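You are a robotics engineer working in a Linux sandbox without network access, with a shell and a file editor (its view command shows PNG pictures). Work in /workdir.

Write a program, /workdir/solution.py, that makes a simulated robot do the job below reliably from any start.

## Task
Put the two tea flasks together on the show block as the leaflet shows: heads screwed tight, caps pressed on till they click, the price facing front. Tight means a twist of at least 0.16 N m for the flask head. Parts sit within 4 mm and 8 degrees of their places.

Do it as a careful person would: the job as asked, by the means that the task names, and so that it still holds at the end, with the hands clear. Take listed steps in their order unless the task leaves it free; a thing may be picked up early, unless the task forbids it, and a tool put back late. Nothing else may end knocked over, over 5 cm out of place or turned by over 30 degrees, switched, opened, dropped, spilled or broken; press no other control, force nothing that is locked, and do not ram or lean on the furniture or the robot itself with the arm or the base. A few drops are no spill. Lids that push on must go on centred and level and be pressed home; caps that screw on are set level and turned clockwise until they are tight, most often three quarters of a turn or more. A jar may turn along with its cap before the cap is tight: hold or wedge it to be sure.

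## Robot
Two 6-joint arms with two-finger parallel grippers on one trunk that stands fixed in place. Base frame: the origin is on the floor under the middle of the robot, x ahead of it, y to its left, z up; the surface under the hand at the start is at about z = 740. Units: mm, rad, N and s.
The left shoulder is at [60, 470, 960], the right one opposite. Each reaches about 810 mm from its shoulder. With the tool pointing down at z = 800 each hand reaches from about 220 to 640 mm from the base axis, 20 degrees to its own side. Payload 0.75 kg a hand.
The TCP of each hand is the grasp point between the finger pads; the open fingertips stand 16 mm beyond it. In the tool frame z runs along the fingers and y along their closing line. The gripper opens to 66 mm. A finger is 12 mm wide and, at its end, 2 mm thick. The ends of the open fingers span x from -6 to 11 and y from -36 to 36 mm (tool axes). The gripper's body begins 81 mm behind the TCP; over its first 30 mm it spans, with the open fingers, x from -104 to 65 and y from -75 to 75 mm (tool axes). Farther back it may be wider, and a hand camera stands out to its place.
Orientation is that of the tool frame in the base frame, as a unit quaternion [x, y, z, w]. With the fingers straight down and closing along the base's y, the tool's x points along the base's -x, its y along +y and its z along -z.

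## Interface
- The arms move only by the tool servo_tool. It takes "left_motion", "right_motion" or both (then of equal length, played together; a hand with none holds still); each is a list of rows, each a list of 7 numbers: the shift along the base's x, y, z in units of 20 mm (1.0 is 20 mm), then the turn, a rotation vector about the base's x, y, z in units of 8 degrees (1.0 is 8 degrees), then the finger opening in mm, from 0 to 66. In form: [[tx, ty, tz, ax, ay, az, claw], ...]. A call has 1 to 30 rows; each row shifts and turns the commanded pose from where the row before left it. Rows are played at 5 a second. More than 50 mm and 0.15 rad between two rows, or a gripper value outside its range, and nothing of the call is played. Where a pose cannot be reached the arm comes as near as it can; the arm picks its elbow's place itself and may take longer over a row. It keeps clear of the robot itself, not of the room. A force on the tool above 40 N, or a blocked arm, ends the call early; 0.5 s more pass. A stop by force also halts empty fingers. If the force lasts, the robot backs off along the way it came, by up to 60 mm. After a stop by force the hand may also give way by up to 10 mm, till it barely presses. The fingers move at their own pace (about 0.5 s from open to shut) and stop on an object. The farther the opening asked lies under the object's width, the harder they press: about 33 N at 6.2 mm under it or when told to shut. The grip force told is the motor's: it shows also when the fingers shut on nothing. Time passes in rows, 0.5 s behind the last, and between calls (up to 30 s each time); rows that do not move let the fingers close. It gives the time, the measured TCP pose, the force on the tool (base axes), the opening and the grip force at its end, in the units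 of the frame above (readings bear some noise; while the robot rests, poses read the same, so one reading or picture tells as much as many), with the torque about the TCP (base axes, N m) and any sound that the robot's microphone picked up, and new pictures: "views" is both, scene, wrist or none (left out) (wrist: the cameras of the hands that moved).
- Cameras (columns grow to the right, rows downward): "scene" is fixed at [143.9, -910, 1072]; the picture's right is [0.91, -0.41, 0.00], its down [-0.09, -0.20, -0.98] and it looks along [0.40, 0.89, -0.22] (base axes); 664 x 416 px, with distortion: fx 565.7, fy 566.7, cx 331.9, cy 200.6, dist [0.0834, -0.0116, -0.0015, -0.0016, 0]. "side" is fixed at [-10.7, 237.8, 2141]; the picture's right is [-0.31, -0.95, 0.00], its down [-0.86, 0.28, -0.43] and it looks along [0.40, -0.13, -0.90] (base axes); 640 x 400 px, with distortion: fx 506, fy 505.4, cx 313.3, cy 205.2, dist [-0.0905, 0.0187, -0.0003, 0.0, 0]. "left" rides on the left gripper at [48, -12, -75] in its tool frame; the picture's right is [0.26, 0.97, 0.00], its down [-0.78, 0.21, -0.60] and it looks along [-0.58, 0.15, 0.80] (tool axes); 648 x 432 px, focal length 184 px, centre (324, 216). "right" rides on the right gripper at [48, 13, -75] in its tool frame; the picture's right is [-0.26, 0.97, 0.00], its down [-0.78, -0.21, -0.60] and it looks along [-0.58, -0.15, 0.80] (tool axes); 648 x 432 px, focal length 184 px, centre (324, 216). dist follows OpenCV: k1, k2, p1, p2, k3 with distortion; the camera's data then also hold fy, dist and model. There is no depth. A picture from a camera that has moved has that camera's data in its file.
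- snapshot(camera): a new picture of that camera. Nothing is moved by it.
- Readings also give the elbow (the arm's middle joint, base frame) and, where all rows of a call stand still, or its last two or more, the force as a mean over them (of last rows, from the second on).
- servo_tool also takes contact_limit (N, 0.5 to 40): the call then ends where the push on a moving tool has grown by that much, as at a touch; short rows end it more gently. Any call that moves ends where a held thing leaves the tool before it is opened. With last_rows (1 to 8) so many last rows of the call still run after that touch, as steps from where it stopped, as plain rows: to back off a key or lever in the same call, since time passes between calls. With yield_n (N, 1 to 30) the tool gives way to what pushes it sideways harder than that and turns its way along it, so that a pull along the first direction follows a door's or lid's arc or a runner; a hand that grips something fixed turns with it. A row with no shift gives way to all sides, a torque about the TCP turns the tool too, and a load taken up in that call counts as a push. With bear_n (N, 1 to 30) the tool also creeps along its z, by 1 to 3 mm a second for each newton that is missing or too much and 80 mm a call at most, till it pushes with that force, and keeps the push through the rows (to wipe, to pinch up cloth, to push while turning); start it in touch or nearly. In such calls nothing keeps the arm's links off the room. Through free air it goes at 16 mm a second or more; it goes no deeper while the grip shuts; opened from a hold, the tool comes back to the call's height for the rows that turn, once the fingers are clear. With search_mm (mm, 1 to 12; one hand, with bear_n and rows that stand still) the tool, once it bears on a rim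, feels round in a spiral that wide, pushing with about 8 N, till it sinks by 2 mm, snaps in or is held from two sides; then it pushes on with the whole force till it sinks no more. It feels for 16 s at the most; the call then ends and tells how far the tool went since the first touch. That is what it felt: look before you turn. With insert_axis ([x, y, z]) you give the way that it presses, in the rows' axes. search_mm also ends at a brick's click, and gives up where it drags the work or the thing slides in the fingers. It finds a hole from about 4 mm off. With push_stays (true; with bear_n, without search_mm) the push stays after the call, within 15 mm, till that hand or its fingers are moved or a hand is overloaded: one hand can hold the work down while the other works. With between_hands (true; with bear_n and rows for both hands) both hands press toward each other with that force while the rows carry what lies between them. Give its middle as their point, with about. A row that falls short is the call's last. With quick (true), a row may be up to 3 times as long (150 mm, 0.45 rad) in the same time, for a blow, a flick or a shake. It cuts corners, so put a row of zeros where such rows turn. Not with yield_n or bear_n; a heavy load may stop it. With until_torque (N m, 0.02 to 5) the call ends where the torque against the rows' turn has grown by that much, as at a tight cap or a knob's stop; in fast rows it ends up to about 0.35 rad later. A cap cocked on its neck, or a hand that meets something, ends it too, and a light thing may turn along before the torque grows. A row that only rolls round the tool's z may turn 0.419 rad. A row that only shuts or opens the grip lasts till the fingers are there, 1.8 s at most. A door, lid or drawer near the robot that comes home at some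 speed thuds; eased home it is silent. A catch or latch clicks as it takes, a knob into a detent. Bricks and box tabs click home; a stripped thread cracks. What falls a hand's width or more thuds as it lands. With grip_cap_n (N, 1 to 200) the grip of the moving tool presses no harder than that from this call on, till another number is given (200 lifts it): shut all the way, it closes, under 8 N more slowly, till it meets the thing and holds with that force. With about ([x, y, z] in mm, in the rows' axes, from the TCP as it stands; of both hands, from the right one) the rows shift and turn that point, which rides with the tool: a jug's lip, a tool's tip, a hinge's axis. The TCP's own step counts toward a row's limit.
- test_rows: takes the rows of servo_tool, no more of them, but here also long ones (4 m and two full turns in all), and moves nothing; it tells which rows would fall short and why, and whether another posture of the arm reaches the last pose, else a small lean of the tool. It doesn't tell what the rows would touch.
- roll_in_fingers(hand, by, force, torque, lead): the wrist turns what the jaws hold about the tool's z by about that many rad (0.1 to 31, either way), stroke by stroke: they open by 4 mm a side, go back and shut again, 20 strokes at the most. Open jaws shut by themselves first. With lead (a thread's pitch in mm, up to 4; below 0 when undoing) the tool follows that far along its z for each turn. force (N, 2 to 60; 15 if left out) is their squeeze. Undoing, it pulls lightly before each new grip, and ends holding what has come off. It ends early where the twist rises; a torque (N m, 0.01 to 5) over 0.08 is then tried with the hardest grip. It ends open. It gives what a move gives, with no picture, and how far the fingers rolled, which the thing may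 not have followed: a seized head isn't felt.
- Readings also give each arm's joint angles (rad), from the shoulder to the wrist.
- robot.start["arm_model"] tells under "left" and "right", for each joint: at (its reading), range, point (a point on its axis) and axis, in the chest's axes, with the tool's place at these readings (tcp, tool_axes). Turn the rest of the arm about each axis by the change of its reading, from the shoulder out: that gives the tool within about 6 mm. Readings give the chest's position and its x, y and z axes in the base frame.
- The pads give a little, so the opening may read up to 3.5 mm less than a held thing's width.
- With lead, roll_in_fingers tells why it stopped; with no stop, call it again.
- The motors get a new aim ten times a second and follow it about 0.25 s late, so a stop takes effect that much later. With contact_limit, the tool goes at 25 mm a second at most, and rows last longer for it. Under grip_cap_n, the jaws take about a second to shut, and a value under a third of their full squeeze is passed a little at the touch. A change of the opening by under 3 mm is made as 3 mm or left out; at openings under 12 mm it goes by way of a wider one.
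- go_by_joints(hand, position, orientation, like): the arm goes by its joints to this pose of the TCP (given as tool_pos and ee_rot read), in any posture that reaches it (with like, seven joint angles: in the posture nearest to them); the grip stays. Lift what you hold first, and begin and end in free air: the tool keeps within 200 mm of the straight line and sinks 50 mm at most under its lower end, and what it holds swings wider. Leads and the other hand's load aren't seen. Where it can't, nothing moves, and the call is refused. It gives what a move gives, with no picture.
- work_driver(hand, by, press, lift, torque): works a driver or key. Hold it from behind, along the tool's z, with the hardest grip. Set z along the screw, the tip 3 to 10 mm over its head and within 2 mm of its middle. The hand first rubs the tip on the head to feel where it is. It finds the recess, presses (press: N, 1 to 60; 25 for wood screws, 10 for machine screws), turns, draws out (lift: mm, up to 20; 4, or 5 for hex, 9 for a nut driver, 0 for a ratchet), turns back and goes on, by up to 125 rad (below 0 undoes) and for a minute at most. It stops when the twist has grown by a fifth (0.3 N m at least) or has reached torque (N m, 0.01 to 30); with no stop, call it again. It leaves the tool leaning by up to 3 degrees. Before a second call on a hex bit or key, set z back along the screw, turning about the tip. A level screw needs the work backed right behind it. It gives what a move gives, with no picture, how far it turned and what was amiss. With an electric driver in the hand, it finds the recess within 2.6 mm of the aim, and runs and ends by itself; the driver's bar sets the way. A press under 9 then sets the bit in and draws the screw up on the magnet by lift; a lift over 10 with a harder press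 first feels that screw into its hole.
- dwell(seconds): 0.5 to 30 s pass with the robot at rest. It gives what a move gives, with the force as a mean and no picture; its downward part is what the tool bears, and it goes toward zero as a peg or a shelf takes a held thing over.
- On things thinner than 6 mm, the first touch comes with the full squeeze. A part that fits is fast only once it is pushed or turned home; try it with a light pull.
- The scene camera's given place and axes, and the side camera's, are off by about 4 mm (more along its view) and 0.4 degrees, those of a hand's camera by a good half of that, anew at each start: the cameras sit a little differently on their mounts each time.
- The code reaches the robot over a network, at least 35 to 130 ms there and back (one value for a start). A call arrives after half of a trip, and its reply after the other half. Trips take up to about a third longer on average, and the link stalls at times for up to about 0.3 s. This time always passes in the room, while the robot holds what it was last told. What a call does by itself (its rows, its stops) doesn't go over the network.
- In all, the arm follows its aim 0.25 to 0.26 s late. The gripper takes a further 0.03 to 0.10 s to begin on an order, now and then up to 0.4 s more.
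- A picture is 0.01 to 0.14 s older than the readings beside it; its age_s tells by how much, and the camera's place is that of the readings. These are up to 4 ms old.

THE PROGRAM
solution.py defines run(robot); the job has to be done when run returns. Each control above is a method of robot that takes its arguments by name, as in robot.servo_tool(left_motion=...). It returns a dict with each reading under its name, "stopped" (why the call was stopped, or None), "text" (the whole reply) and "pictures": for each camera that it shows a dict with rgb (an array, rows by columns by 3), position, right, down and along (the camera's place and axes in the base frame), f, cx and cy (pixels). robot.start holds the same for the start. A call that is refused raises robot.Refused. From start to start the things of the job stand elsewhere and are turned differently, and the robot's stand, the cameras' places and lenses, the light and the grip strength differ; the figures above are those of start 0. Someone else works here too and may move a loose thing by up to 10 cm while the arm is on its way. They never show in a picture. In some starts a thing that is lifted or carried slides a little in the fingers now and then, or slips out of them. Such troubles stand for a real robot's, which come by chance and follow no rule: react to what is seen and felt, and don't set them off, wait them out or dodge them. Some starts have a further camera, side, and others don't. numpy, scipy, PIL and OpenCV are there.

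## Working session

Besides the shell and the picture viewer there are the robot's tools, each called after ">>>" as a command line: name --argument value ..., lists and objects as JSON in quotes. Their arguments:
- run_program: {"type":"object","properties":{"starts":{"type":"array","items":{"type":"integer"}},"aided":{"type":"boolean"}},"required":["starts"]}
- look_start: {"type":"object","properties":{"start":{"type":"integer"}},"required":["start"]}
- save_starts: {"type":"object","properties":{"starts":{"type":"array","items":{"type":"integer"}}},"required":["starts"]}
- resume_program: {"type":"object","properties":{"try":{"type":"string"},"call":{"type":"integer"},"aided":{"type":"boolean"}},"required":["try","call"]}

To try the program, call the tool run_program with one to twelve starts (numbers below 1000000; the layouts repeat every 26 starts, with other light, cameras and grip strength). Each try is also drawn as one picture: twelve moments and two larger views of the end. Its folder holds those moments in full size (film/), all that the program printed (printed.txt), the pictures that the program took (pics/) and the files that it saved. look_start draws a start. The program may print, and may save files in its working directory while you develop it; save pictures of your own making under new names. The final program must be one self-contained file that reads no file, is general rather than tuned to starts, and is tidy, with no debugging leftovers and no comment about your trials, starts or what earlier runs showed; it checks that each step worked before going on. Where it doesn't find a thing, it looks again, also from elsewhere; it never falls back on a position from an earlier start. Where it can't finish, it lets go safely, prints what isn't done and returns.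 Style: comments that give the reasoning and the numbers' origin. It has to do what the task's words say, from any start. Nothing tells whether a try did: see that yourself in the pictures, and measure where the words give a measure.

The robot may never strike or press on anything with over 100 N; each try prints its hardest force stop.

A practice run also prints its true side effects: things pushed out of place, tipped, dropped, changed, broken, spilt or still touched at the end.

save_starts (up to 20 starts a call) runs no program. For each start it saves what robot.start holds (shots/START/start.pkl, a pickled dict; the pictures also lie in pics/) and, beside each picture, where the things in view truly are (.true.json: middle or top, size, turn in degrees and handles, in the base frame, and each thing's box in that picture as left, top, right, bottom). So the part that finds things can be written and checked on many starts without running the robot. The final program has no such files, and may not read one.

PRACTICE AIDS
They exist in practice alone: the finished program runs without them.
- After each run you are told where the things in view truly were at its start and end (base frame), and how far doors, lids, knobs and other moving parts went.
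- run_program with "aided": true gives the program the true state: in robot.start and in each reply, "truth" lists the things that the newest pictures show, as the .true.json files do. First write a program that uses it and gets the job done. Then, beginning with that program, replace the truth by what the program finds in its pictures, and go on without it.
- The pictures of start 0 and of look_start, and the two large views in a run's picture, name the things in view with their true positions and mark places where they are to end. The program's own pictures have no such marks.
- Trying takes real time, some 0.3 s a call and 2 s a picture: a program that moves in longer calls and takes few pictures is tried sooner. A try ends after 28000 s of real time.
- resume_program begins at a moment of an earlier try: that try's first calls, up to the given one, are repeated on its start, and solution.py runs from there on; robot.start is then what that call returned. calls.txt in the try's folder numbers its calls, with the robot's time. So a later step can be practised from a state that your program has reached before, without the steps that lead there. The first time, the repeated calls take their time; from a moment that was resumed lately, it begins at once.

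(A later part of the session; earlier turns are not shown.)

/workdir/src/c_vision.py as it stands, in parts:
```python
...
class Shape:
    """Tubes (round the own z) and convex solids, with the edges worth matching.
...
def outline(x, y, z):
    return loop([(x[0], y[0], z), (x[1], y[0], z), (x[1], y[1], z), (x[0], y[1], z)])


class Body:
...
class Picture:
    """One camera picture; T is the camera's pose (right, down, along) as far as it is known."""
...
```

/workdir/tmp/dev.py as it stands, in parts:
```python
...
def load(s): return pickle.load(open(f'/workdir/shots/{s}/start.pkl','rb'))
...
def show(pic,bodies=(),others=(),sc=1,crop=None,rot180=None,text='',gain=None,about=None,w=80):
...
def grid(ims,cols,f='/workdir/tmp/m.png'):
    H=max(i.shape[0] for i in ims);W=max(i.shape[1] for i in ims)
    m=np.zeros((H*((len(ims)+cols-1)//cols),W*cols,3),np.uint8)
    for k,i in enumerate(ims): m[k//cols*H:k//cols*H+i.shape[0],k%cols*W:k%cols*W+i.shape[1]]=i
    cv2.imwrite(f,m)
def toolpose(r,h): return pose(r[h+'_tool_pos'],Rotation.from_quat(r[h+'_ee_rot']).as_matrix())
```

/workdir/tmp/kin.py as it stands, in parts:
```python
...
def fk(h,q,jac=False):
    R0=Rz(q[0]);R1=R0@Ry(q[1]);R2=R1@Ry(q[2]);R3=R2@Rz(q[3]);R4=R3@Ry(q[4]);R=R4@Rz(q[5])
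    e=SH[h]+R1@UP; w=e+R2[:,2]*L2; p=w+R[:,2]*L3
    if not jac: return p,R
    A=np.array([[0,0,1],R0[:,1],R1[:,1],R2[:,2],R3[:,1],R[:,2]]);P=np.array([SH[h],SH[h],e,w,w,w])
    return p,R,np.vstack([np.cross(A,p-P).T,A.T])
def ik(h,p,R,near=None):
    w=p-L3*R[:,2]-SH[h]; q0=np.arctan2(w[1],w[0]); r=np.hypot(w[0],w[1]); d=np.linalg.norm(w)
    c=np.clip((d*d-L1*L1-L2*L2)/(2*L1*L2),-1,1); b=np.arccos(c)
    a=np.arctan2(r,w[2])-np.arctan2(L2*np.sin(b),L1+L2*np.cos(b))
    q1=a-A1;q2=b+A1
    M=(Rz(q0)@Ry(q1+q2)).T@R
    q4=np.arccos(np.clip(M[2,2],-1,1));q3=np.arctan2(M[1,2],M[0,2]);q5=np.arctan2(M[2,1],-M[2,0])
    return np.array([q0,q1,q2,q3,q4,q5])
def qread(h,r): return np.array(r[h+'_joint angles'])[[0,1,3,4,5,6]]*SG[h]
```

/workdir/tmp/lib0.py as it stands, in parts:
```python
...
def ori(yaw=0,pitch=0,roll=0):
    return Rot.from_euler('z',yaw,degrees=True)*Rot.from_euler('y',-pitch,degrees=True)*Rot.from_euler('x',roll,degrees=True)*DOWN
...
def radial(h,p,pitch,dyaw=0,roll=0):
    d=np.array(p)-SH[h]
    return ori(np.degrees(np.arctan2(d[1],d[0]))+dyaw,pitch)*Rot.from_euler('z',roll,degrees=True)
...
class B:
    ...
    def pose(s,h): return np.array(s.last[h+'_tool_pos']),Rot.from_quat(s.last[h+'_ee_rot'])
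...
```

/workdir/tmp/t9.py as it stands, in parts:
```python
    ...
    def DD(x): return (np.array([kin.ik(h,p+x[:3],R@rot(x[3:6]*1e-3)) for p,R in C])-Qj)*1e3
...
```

```bash
cd /workdir/tmp; cat >> t9.py <<'E'
    if s:
        D=DD(f.x);Tq=[];T2=[]
        for (t,Q,r),q in zip(log,Qj):
            p,R,J=kin.fk(h,q,True);F=np.array(r[h+'_contact_force']);M=np.array(r[h+'_torque'])
            Tq.append(J.T@np.r_[F*1e-3,np.cross(-.2*R[:,2],F)]);T2.append(J[3:].T@M)
        Tq=np.array(Tq);T2=np.array(T2)
        for name,TT in (('F',Tq),('M',T2),('F+M',Tq+T2)):
          o=[]
          for j in range(6):
            A=np.c_[D[:,j],np.repeat(np.eye(5),15,0)];c=np.linalg.lstsq(A,TT[:,j],rcond=None)[0];o.append(f'{-c[0]*1e3:.0f}({np.std(TT[:,j]-A@c):.2f}/{TT[:,j].std():.2f})')
          print('    Kp',name,*o)
E
python3 t9.py | grep -E "Kp|delta" | cut -c1-120
```

```text
3 right delta [ -2.1  -2.3   7.4 -12.6 -10.9   0.1] band [ 3.5 17.3  8.1  1.   4.6  0.3] sag [ 0.   0.1 -3.  -9.1 -1.1 1
    Kp F 45(0.28/0.32) 112(0.38/1.47) 185(0.60/1.50) 0(0.00/0.00) 0(0.00/0.00) -0(0.00/0.00)
    Kp M -4(0.12/0.12) 5(0.26/0.27) -14(0.25/0.27) 0(0.08/0.08) 49(0.17/0.30) 4(0.05/0.06)
    Kp F+M 41(0.26/0.30) 117(0.31/1.53) 172(0.48/1.38) 0(0.08/0.08) 50(0.17/0.30) 4(0.05/0.06)
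3 left delta [  0.5  -1.1   8.4  14.8 -14.9   0.1] band [ 2.4 17.8  7.2  1.9  3.8  2.7] sag [ -0.   -3.1  -3.  -12.8  -6
    Kp F 69(0.27/0.33) 112(0.32/1.70) 178(0.55/1.32) -0(0.00/0.00) -0(0.00/0.00) 0(0.00/0.00)
    Kp M -7(0.08/0.09) 4(0.22/0.23) -0(0.23/0.23) 1(0.07/0.07) 38(0.17/0.25) 0(0.05/0.05)
    Kp F+M 63(0.26/0.32) 116(0.27/1.74) 178(0.52/1.31) 1(0.07/0.07) 38(0.17/0.25) 0(0.05/0.05)
7 right delta [ -1.8  -1.8  11.1 -13.5 -16.9   0.3] band [ 3.9 17.7  8.1  2.4  5.2  4. ] sag [ -0.    0.5  -3.4 -11.8  -
    Kp F 56(0.30/0.36) 111(0.38/1.45) 171(0.60/1.39) -0(0.00/0.00) 0(0.00/0.00) 0(0.00/0.00)
    Kp M 4(0.12/0.12) 7(0.25/0.27) -13(0.25/0.27) 0(0.08/0.08) 47(0.18/0.30) 2(0.06/0.06)
    Kp F+M 60(0.30/0.37) 118(0.30/1.51) 158(0.56/1.31) 0(0.08/0.08) 47(0.18/0.30) 2(0.06/0.06)
7 left delta [ -0.6  -0.3   9.   20.2 -12.9   0.1] band [ 1.6 18.7  6.1  4.1  2.9  1.6] sag [-0.  -1.9 -8.6 -9.2 -5.7 -8
    Kp F 49(0.28/0.32) 109(0.34/1.64) 171(0.75/1.30) 0(0.00/0.00) -0(0.00/0.00) -0(0.00/0.00)
    Kp M 1(0.10/0.10) 3(0.25/0.26) 4(0.25/0.26) 2(0.07/0.07) 30(0.24/0.28) 1(0.05/0.05)
    Kp F+M 50(0.29/0.32) 112(0.27/1.65) 175(0.65/1.25) 2(0.07/0.07) 30(0.24/0.28) 1(0.05/0.05)
0 right delta [ -0.1  -1.7   6.5 -17.   -8.1  -1.1] band [ 2.8 21.5  5.4 -0.4  5.   0.8] sag [ 0.  -2.7  3.8 23.  -3.7 -
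0 left delta [-0.9  1.7  9.5 17.6 -9.5  0.8] band [ 2.  18.8  3.4  0.2  6.3 -0.3] sag [-0.  -2.1 -0.6 11.2  4.1 -0.7] [-
```

```bash
cd /workdir; cat > solution.py <<'E'
import sys; sys.path.insert(0,'/workdir/tmp')
exec(open('/workdir/tmp/lib0.py').read())
import kin
def run(robot):
    b=B(robot); rng=np.random.default_rng(1); out=[]; pics=[]
    H=['left','right']; sg={'left':1,'right':-1}; cur={}
    def keep(tag,Q,r): out.append((tag,{h:Q[h].copy() for h in H},{k:v for k,v in r.items() if k not in('pictures','truth')}))
    def go(Q,n=1,tag='',views='none'):
        n=max(n,int(max(abs(Q[h]-cur[h]).max() for h in H)/.055)+1)
        rows={h:[] for h in H}
        for h in H:
            for k in range(1,n+1):
                p,R=kin.fk(h,cur[h]+(Q[h]-cur[h])*k/n); R=Rot.from_matrix(R); rows[h]+=b.rows(h,p,R,66,n=1); b.cmd[h]=(p,R)
            cur[h]=Q[h].copy()
        for k in range(0,n,30):
            r=robot.servo_tool(left_motion=rows['left'][k:k+30],right_motion=rows['right'][k:k+30],views=views)
        keep(tag,Q,r)
        if tag=='big': print(tag,Q['right'],(Q['right']-kin.qread('right',r))*1e3,(Q['left']-kin.qread('left',r))*1e3,[k for k in r if 'reach' in k])
        return r
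    def ikc(h,p,R):
        q=kin.ik(h,np.array(p,float),R.as_matrix())
        if abs(q[3])>np.pi/2: q[3]-=np.sign(q[3])*np.pi;q[4]*=-1;q[5]-=np.sign(q[5])*np.pi
        return q
    for h in H:
        p=np.array([330,300*sg[h],930.]);R=radial(h,p,0); t=b.last['time_s']
        b.last=robot.go_by_joints(hand=h,position=list(p),orientation=list(R.as_quat()));b.cmd[h]=(p,R);cur[h]=ikc(h,p,R)
        print('gbj',b.last['time_s']-t,(cur[h]-kin.qread(h,b.last))*1e3,b.pose(h)[0]-p)
    for x,y,z,a,dy,ro in [(330,300,930,0,0,0),(400,300,900,50,0,0),(590,160,950,45,0,0),(380,300,900,45,15,0),(590,160,950,40,30,0),(590,160,950,40,-30,0),(640,380,900,25,0,60),(470,200,900,10,0,-60),(720,380,900,60,0,0),(300,380,860,0,0,0)]:
        Q={h:ikc(h,(x,y*sg[h],z),radial(h,(x,y*sg[h],z),a,dy*sg[h],roll=ro)) for h in H}
        go(Q,tag='big')
        for s in [(-1,-1),(1,1),(-1,1),(1,-1)]:
            d=np.array([s[0]*.02,s[0]*.06,s[1]*.035,s[1]*.03,s[0]*s[1]*.03,s[0]*.03])
            Q={h:Q[h]+d for h in H};go(Q,n=5,tag='s')
    h='left';p=np.array([400,60,1000.]);R=ori(0,0)
    robot.go_by_joints(hand=h,position=list(p),orientation=list(R.as_quat()))
    for p,R in [((400,-130,1120),ori(90,45)),((420,-110,1030),ori(90,70)),((280,-110,1050),ori(50,60))]:
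        try:
            robot.go_by_joints(hand='right',position=list(p),orientation=list(R.as_quat())); pics.append(robot.servo_tool(right_motion=[[0]*6+[66]],views='both'))
        except robot.Refused as e: print(e)
    pickle.dump((robot.start,out,pics),open('log.pkl','wb'))
E
```

```text
(no output)
```

>>> run_program --starts '[0]'

```text
start 0: the program ran to its end; ended at 141 s after 63 calls; force stops 0; side effects: none; picture: runs/008_start0/film.png
truly, at the start (base frame, mm): flask boot middle [404.0, 378.0, 761.0], turned -73.0 degrees; tea flask middle [648.0, 217.0, 813.0], turned 51.0 degrees; tea strainer middle [561.0, 357.0, 773.0], turned 26.0 degrees; carry ring middle [484.0, 175.0, 759.0], turned 0.0 degrees; flask boot middle [323.0, -112.0, 753.0], turned 39.0 degrees; tea flask middle [634.0, -217.0, 813.0], turned 39.0 degrees; tea strainer middle [709.0, -303.0, 773.0], turned -123.0 degrees; carry ring middle [484.0, -175.0, 759.0], turned 0.0 degrees; price sign middle [428.0, 0.0, 772.0], turned -90.0 degrees; flask head middle [649.0, 393.0, 766.0], turned -23.0 degrees; spout cap middle [473.0, 370.0, 757.0], turned -90.0 degrees; flask head middle [659.0, -396.0, 766.0], turned 137.0 degrees; spout cap middle [473.0, -370.0, 757.0], turned -90.0 degrees
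truly, at the end (base frame, mm): flask boot middle [404.0, 378.0, 761.0], turned -73.0 degrees; tea flask middle [648.0, 217.0, 813.0], turned 51.0 degrees; tea strainer middle [561.0, 357.0, 773.0], turned 26.0 degrees; carry ring middle [484.0, 175.0, 759.0], turned 0.0 degrees; flask boot middle [323.0, -112.0, 753.0], turned 39.0 degrees; tea flask middle [634.0, -217.0, 813.0], turned 39.0 degrees; tea strainer middle [709.0, -303.0, 773.0], turned -123.0 degrees; carry ring middle [484.0, -175.0, 759.0], turned 0.0 degrees; price sign middle [428.0, 0.0, 772.0], turned -90.0 degrees; flask head middle [649.0, 393.0, 766.0], turned -23.0 degrees; spout cap middle [473.0, 370.0, 757.0], turned -90.0 degrees; flask head middle [659.0, -396.0, 766.0], turned 137.0 degrees; spout cap middle [473.0, -370.0, 757.0], turned -90.0 degrees; blue kit board middle [553.0, 0.0, 750.0], turned -90.0 degrees; show block middle [575.0, 0.0, 760.0], turned -90.0 degrees
gbj 1.6 [  3.08 -30.72   5.44   0.    -4.13   5.  ] [-0.6 -0.5 -8.8]
gbj 1.9 [ -5.08 -30.72   1.44   3.    -2.13 -10.  ] [-1.2  0.8 -9. ]
big [ 0.56 -0.03  2.06  0.    1.11 -0.  ] [ -3.08 -29.72  -1.56   3.     0.87  -9.  ] [  2.08 -29.72   0.44   0.    -0.13   5.  ] []
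big [ 0.46 -0.06  2.53  0.   -0.2   0.  ] [ -2.35 -30.39   6.15  -2.   -10.83   7.  ] [ -0.65 -25.39   2.15 -16.   -12.83  12.  ] []
big [ 0.53  0.48  1.45  0.    0.42 -0.  ] [  2.25  -2.76 -13.25  -2.    -1.79   5.  ] [ -0.25  -2.76 -18.25 -12.     1.21   9.  ] []
big [ 0.65 -0.1   2.51  1.54 -0.29 -1.23] [  7.69 -32.44   4.81  28.39 -15.05 -21.64] [ -4.69 -30.44   6.81 -14.39  -6.05   7.64] []
big [ 0.66  0.59  1.23 -0.56  0.82  0.93] [  5.2   -1.53 -20.14 -12.59   8.12  12.82] [ -3.2   -3.53 -20.14   7.59  10.12  -9.82] []
big [ 0.4   0.59  1.23  0.56  0.82 -0.93] [ -2.71 -10.53  -6.14  10.59  -5.88  -4.82] [  0.71 -13.53   2.86  -7.59  -7.88   5.82] []
big [0.15 0.6  1.29 0.   0.82 1.05] [-3.06 -8.28  5.49 -2.   -2.95  9.2 ] [  3.06 -10.28   0.49   3.    -7.95   0.2 ] []
big [ 0.58  0.43  1.53 -0.    1.01 -1.05] [  1.35 -49.94  11.63   2.    -5.63  -2.2 ] [ -4.35 -43.94   4.63   0.    -0.63 -12.2 ] []
big [ 0.14  0.69  1.43 -0.   -0.02  0.  ] [ -2.47  -7.2   -6.55 -24.   -15.85  28.  ] [  4.47  -9.2   -8.55 -75.   -17.85  75.  ] []
big [ 0.36 -0.08  2.4   0.    0.82 -0.  ] [  5.77 -38.84  16.34  -3.     1.1    9.  ] [  2.23 -36.84  11.34   2.     8.1   -2.  ] []
```

```bash
cd /workdir/tmp; cat > t11.py <<'E'
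from bundle import *
import kin
np.set_printoptions(precision=1)
st,log,pics=pickle.load(open(f'../runs/008_start0/log.pkl','rb'))
def lev(q):
    q=q.copy();q[0]=0;p,R,J=kin.fk('right',q,True)
    return np.array([np.sin(q[1]+kin.A1),np.sin(q[1]+q[2]),R[0,2],-np.cross(R[:,2],EZ)@J[3:,3],-np.cross(R[:,2],EZ)@J[3:,4],-np.cross(R[:,0],EZ)@J[3:,5]])
D=[];S=[];G=[]
for h in ['right','left']:
    for i,(t,Q,r) in enumerate(log):
        if t=='s':
            q=kin.qread(h,r);D.append((Q[h]-q)*1e3);S.append(np.sign(Q[h]-log[i-1][1][h])*(abs(q-kin.qread(h,log[i-1][2]))>.004));G.append(lev(q))
D,S,G=map(np.array,(D,S,G))
for j,cols in enumerate([[],[0,1,2],[1,2],[3],[4],[5]]):
    ok=(S[:,j]!=0)&((np.arange(80)%40//4!=8)|(j not in(3,5)))
    for A in [np.c_[S[:,j],G[:,cols]],np.c_[S[:,j],G[:,cols],np.ones(len(D))],np.c_[S[:,j],G[:,cols],S[:,j:j+1]*G[:,cols]]]:
        c=np.linalg.lstsq(A[ok],D[ok,j],rcond=None)[0];print(j,c,(D[:,j]-A@c)[ok].std().round(1),end=' | ')
    print()
print(np.c_[D[:40,1:3],S[:40,1:3],G[:40,:3]][np.arange(40)%8<4])
ims=[]
for r in pics:
    T=toolpose(r,'left')
    S=Shape(lines=outline((-104,65),(-75,75),-81)+outline((-104,65),(-75,75),-111)+[((0,-36,16),(0,36,16))])
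    ims.append(show(Picture(r['pictures']['right']),[Body(S,T)]))
ims.append(show(Picture(r['pictures']['scene']),[Body(S,T)]))
grid(ims,2)
E
python3 t11.py
```

```text
0 [2.4] 2.2 | 0 [2.4 0.3] 2.2 | 0 [2.4] 2.2 | 
1 [ 19.5 -21.7 -14.4  -0.5] 4.7 | 1 [ 19.9 -36.   22.9   7.2 -29. ] 4.3 | 1 [  3.8 -21.3 -14.6  -0.6   7.8  13.7   0.7] 2.8 | 
2 [ 7.5 -1.7 -2.9] 4.0 | 2 [ 7.6  6.6 -1.6 -7.8] 3.9 | 2 [12.  -1.7 -3.  -5.6  0.7] 4.0 | 
3 [  1.7 -17.3] 6.4 | 3 [  1.7 -17.3  -1.1] 6.4 | 3 [  1.7 -17.3  -0.8] 6.4 | 
4 [  4.4 -10.7] 4.3 | 4 [ 4.4 -3.8 -4.1] 3.8 | 4 [  4.1 -10.7   0.9] 4.3 | 
5 [ 2.3 -4.6] 7.8 | 5 [ 2.3 -3.1  1.3] 7.8 | 5 [ 2.4 -4.3  4.7] 7.8 | 
[[-31.7 -14.6  -1.   -1.    0.1   0.9   0. ]
 [  4.3  -1.6   1.    1.    0.2   0.9  -0.1]
 [-33.7   3.4  -1.    1.    0.1   0.9  -0. ]
 [  2.3 -13.6   1.   -1.    0.2   0.9  -0. ]
 [-50.8 -13.3  -1.   -1.    0.6   0.9   0.7]
 [  2.2  -4.3   1.    1.    0.6   0.9   0.7]
 [-50.8   6.7  -1.    1.    0.6   0.9   0.7]
 [ -5.8 -11.3   1.   -1.    0.6   0.9   0.7]
 [-49.5  -9.1  -1.   -1.    0.7   1.    0.5]
 [ -1.5  -0.1   1.    1.    0.7   1.    0.5]
 [-50.5   4.9  -1.    1.    0.7   1.    0.5]
 [ -3.5 -14.1   1.   -1.    0.7   1.    0.5]
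 [-52.3 -10.5  -1.   -1.    0.7   1.    0.4]
 [ -8.3   3.5   1.    1.    0.7   0.9   0.4]
 [-54.3   9.5  -1.    1.    0.7   0.9   0.4]
 [ -3.3 -15.5   1.   -1.    0.7   0.9   0.4]
 [-51.2 -15.6  -1.   -1.    0.8   0.9   0.9]
 [ -7.2   0.4   1.    1.    0.8   0.9   0.8]
 [-55.2   5.4  -1.    1.    0.8   0.8   0.8]
 [ -9.2  -6.6   1.   -1.    0.8   0.8   0.9]]
```

View /workdir/tmp/m.png

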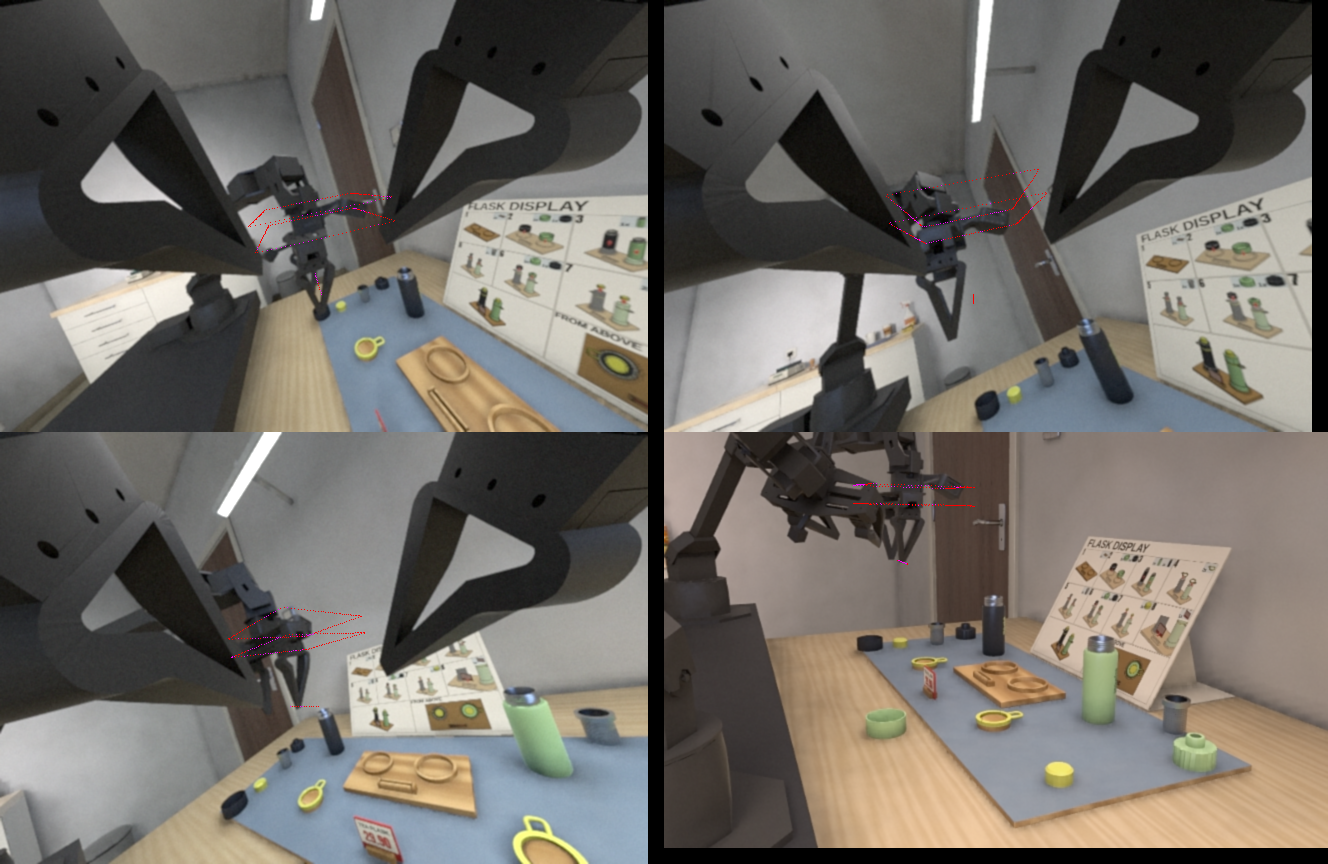

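```bash
cd /workdir/tmp; cat > v1.py <<'E'
from bundle import *
st,log,pics=pickle.load(open(f'../runs/008_start0/log.pkl','rb'))
def S(r,c,crop,sc):
    p=Picture(r['pictures'][c]);p.rgb=255*(p.rgb/255)**.55;return show(p,sc=sc,crop=crop,gain=1.3)
grid([S(pics[0],'right',(240,100,440,290),3),S(pics[1],'right',(280,80,460,270),3),S(pics[2],'right',(310,130,470,310),3),S(dict(pictures=st['pictures']),'scene',(40,0,260,110),3)],2)
E
python3 v1.py
```

```text
(no output)
```

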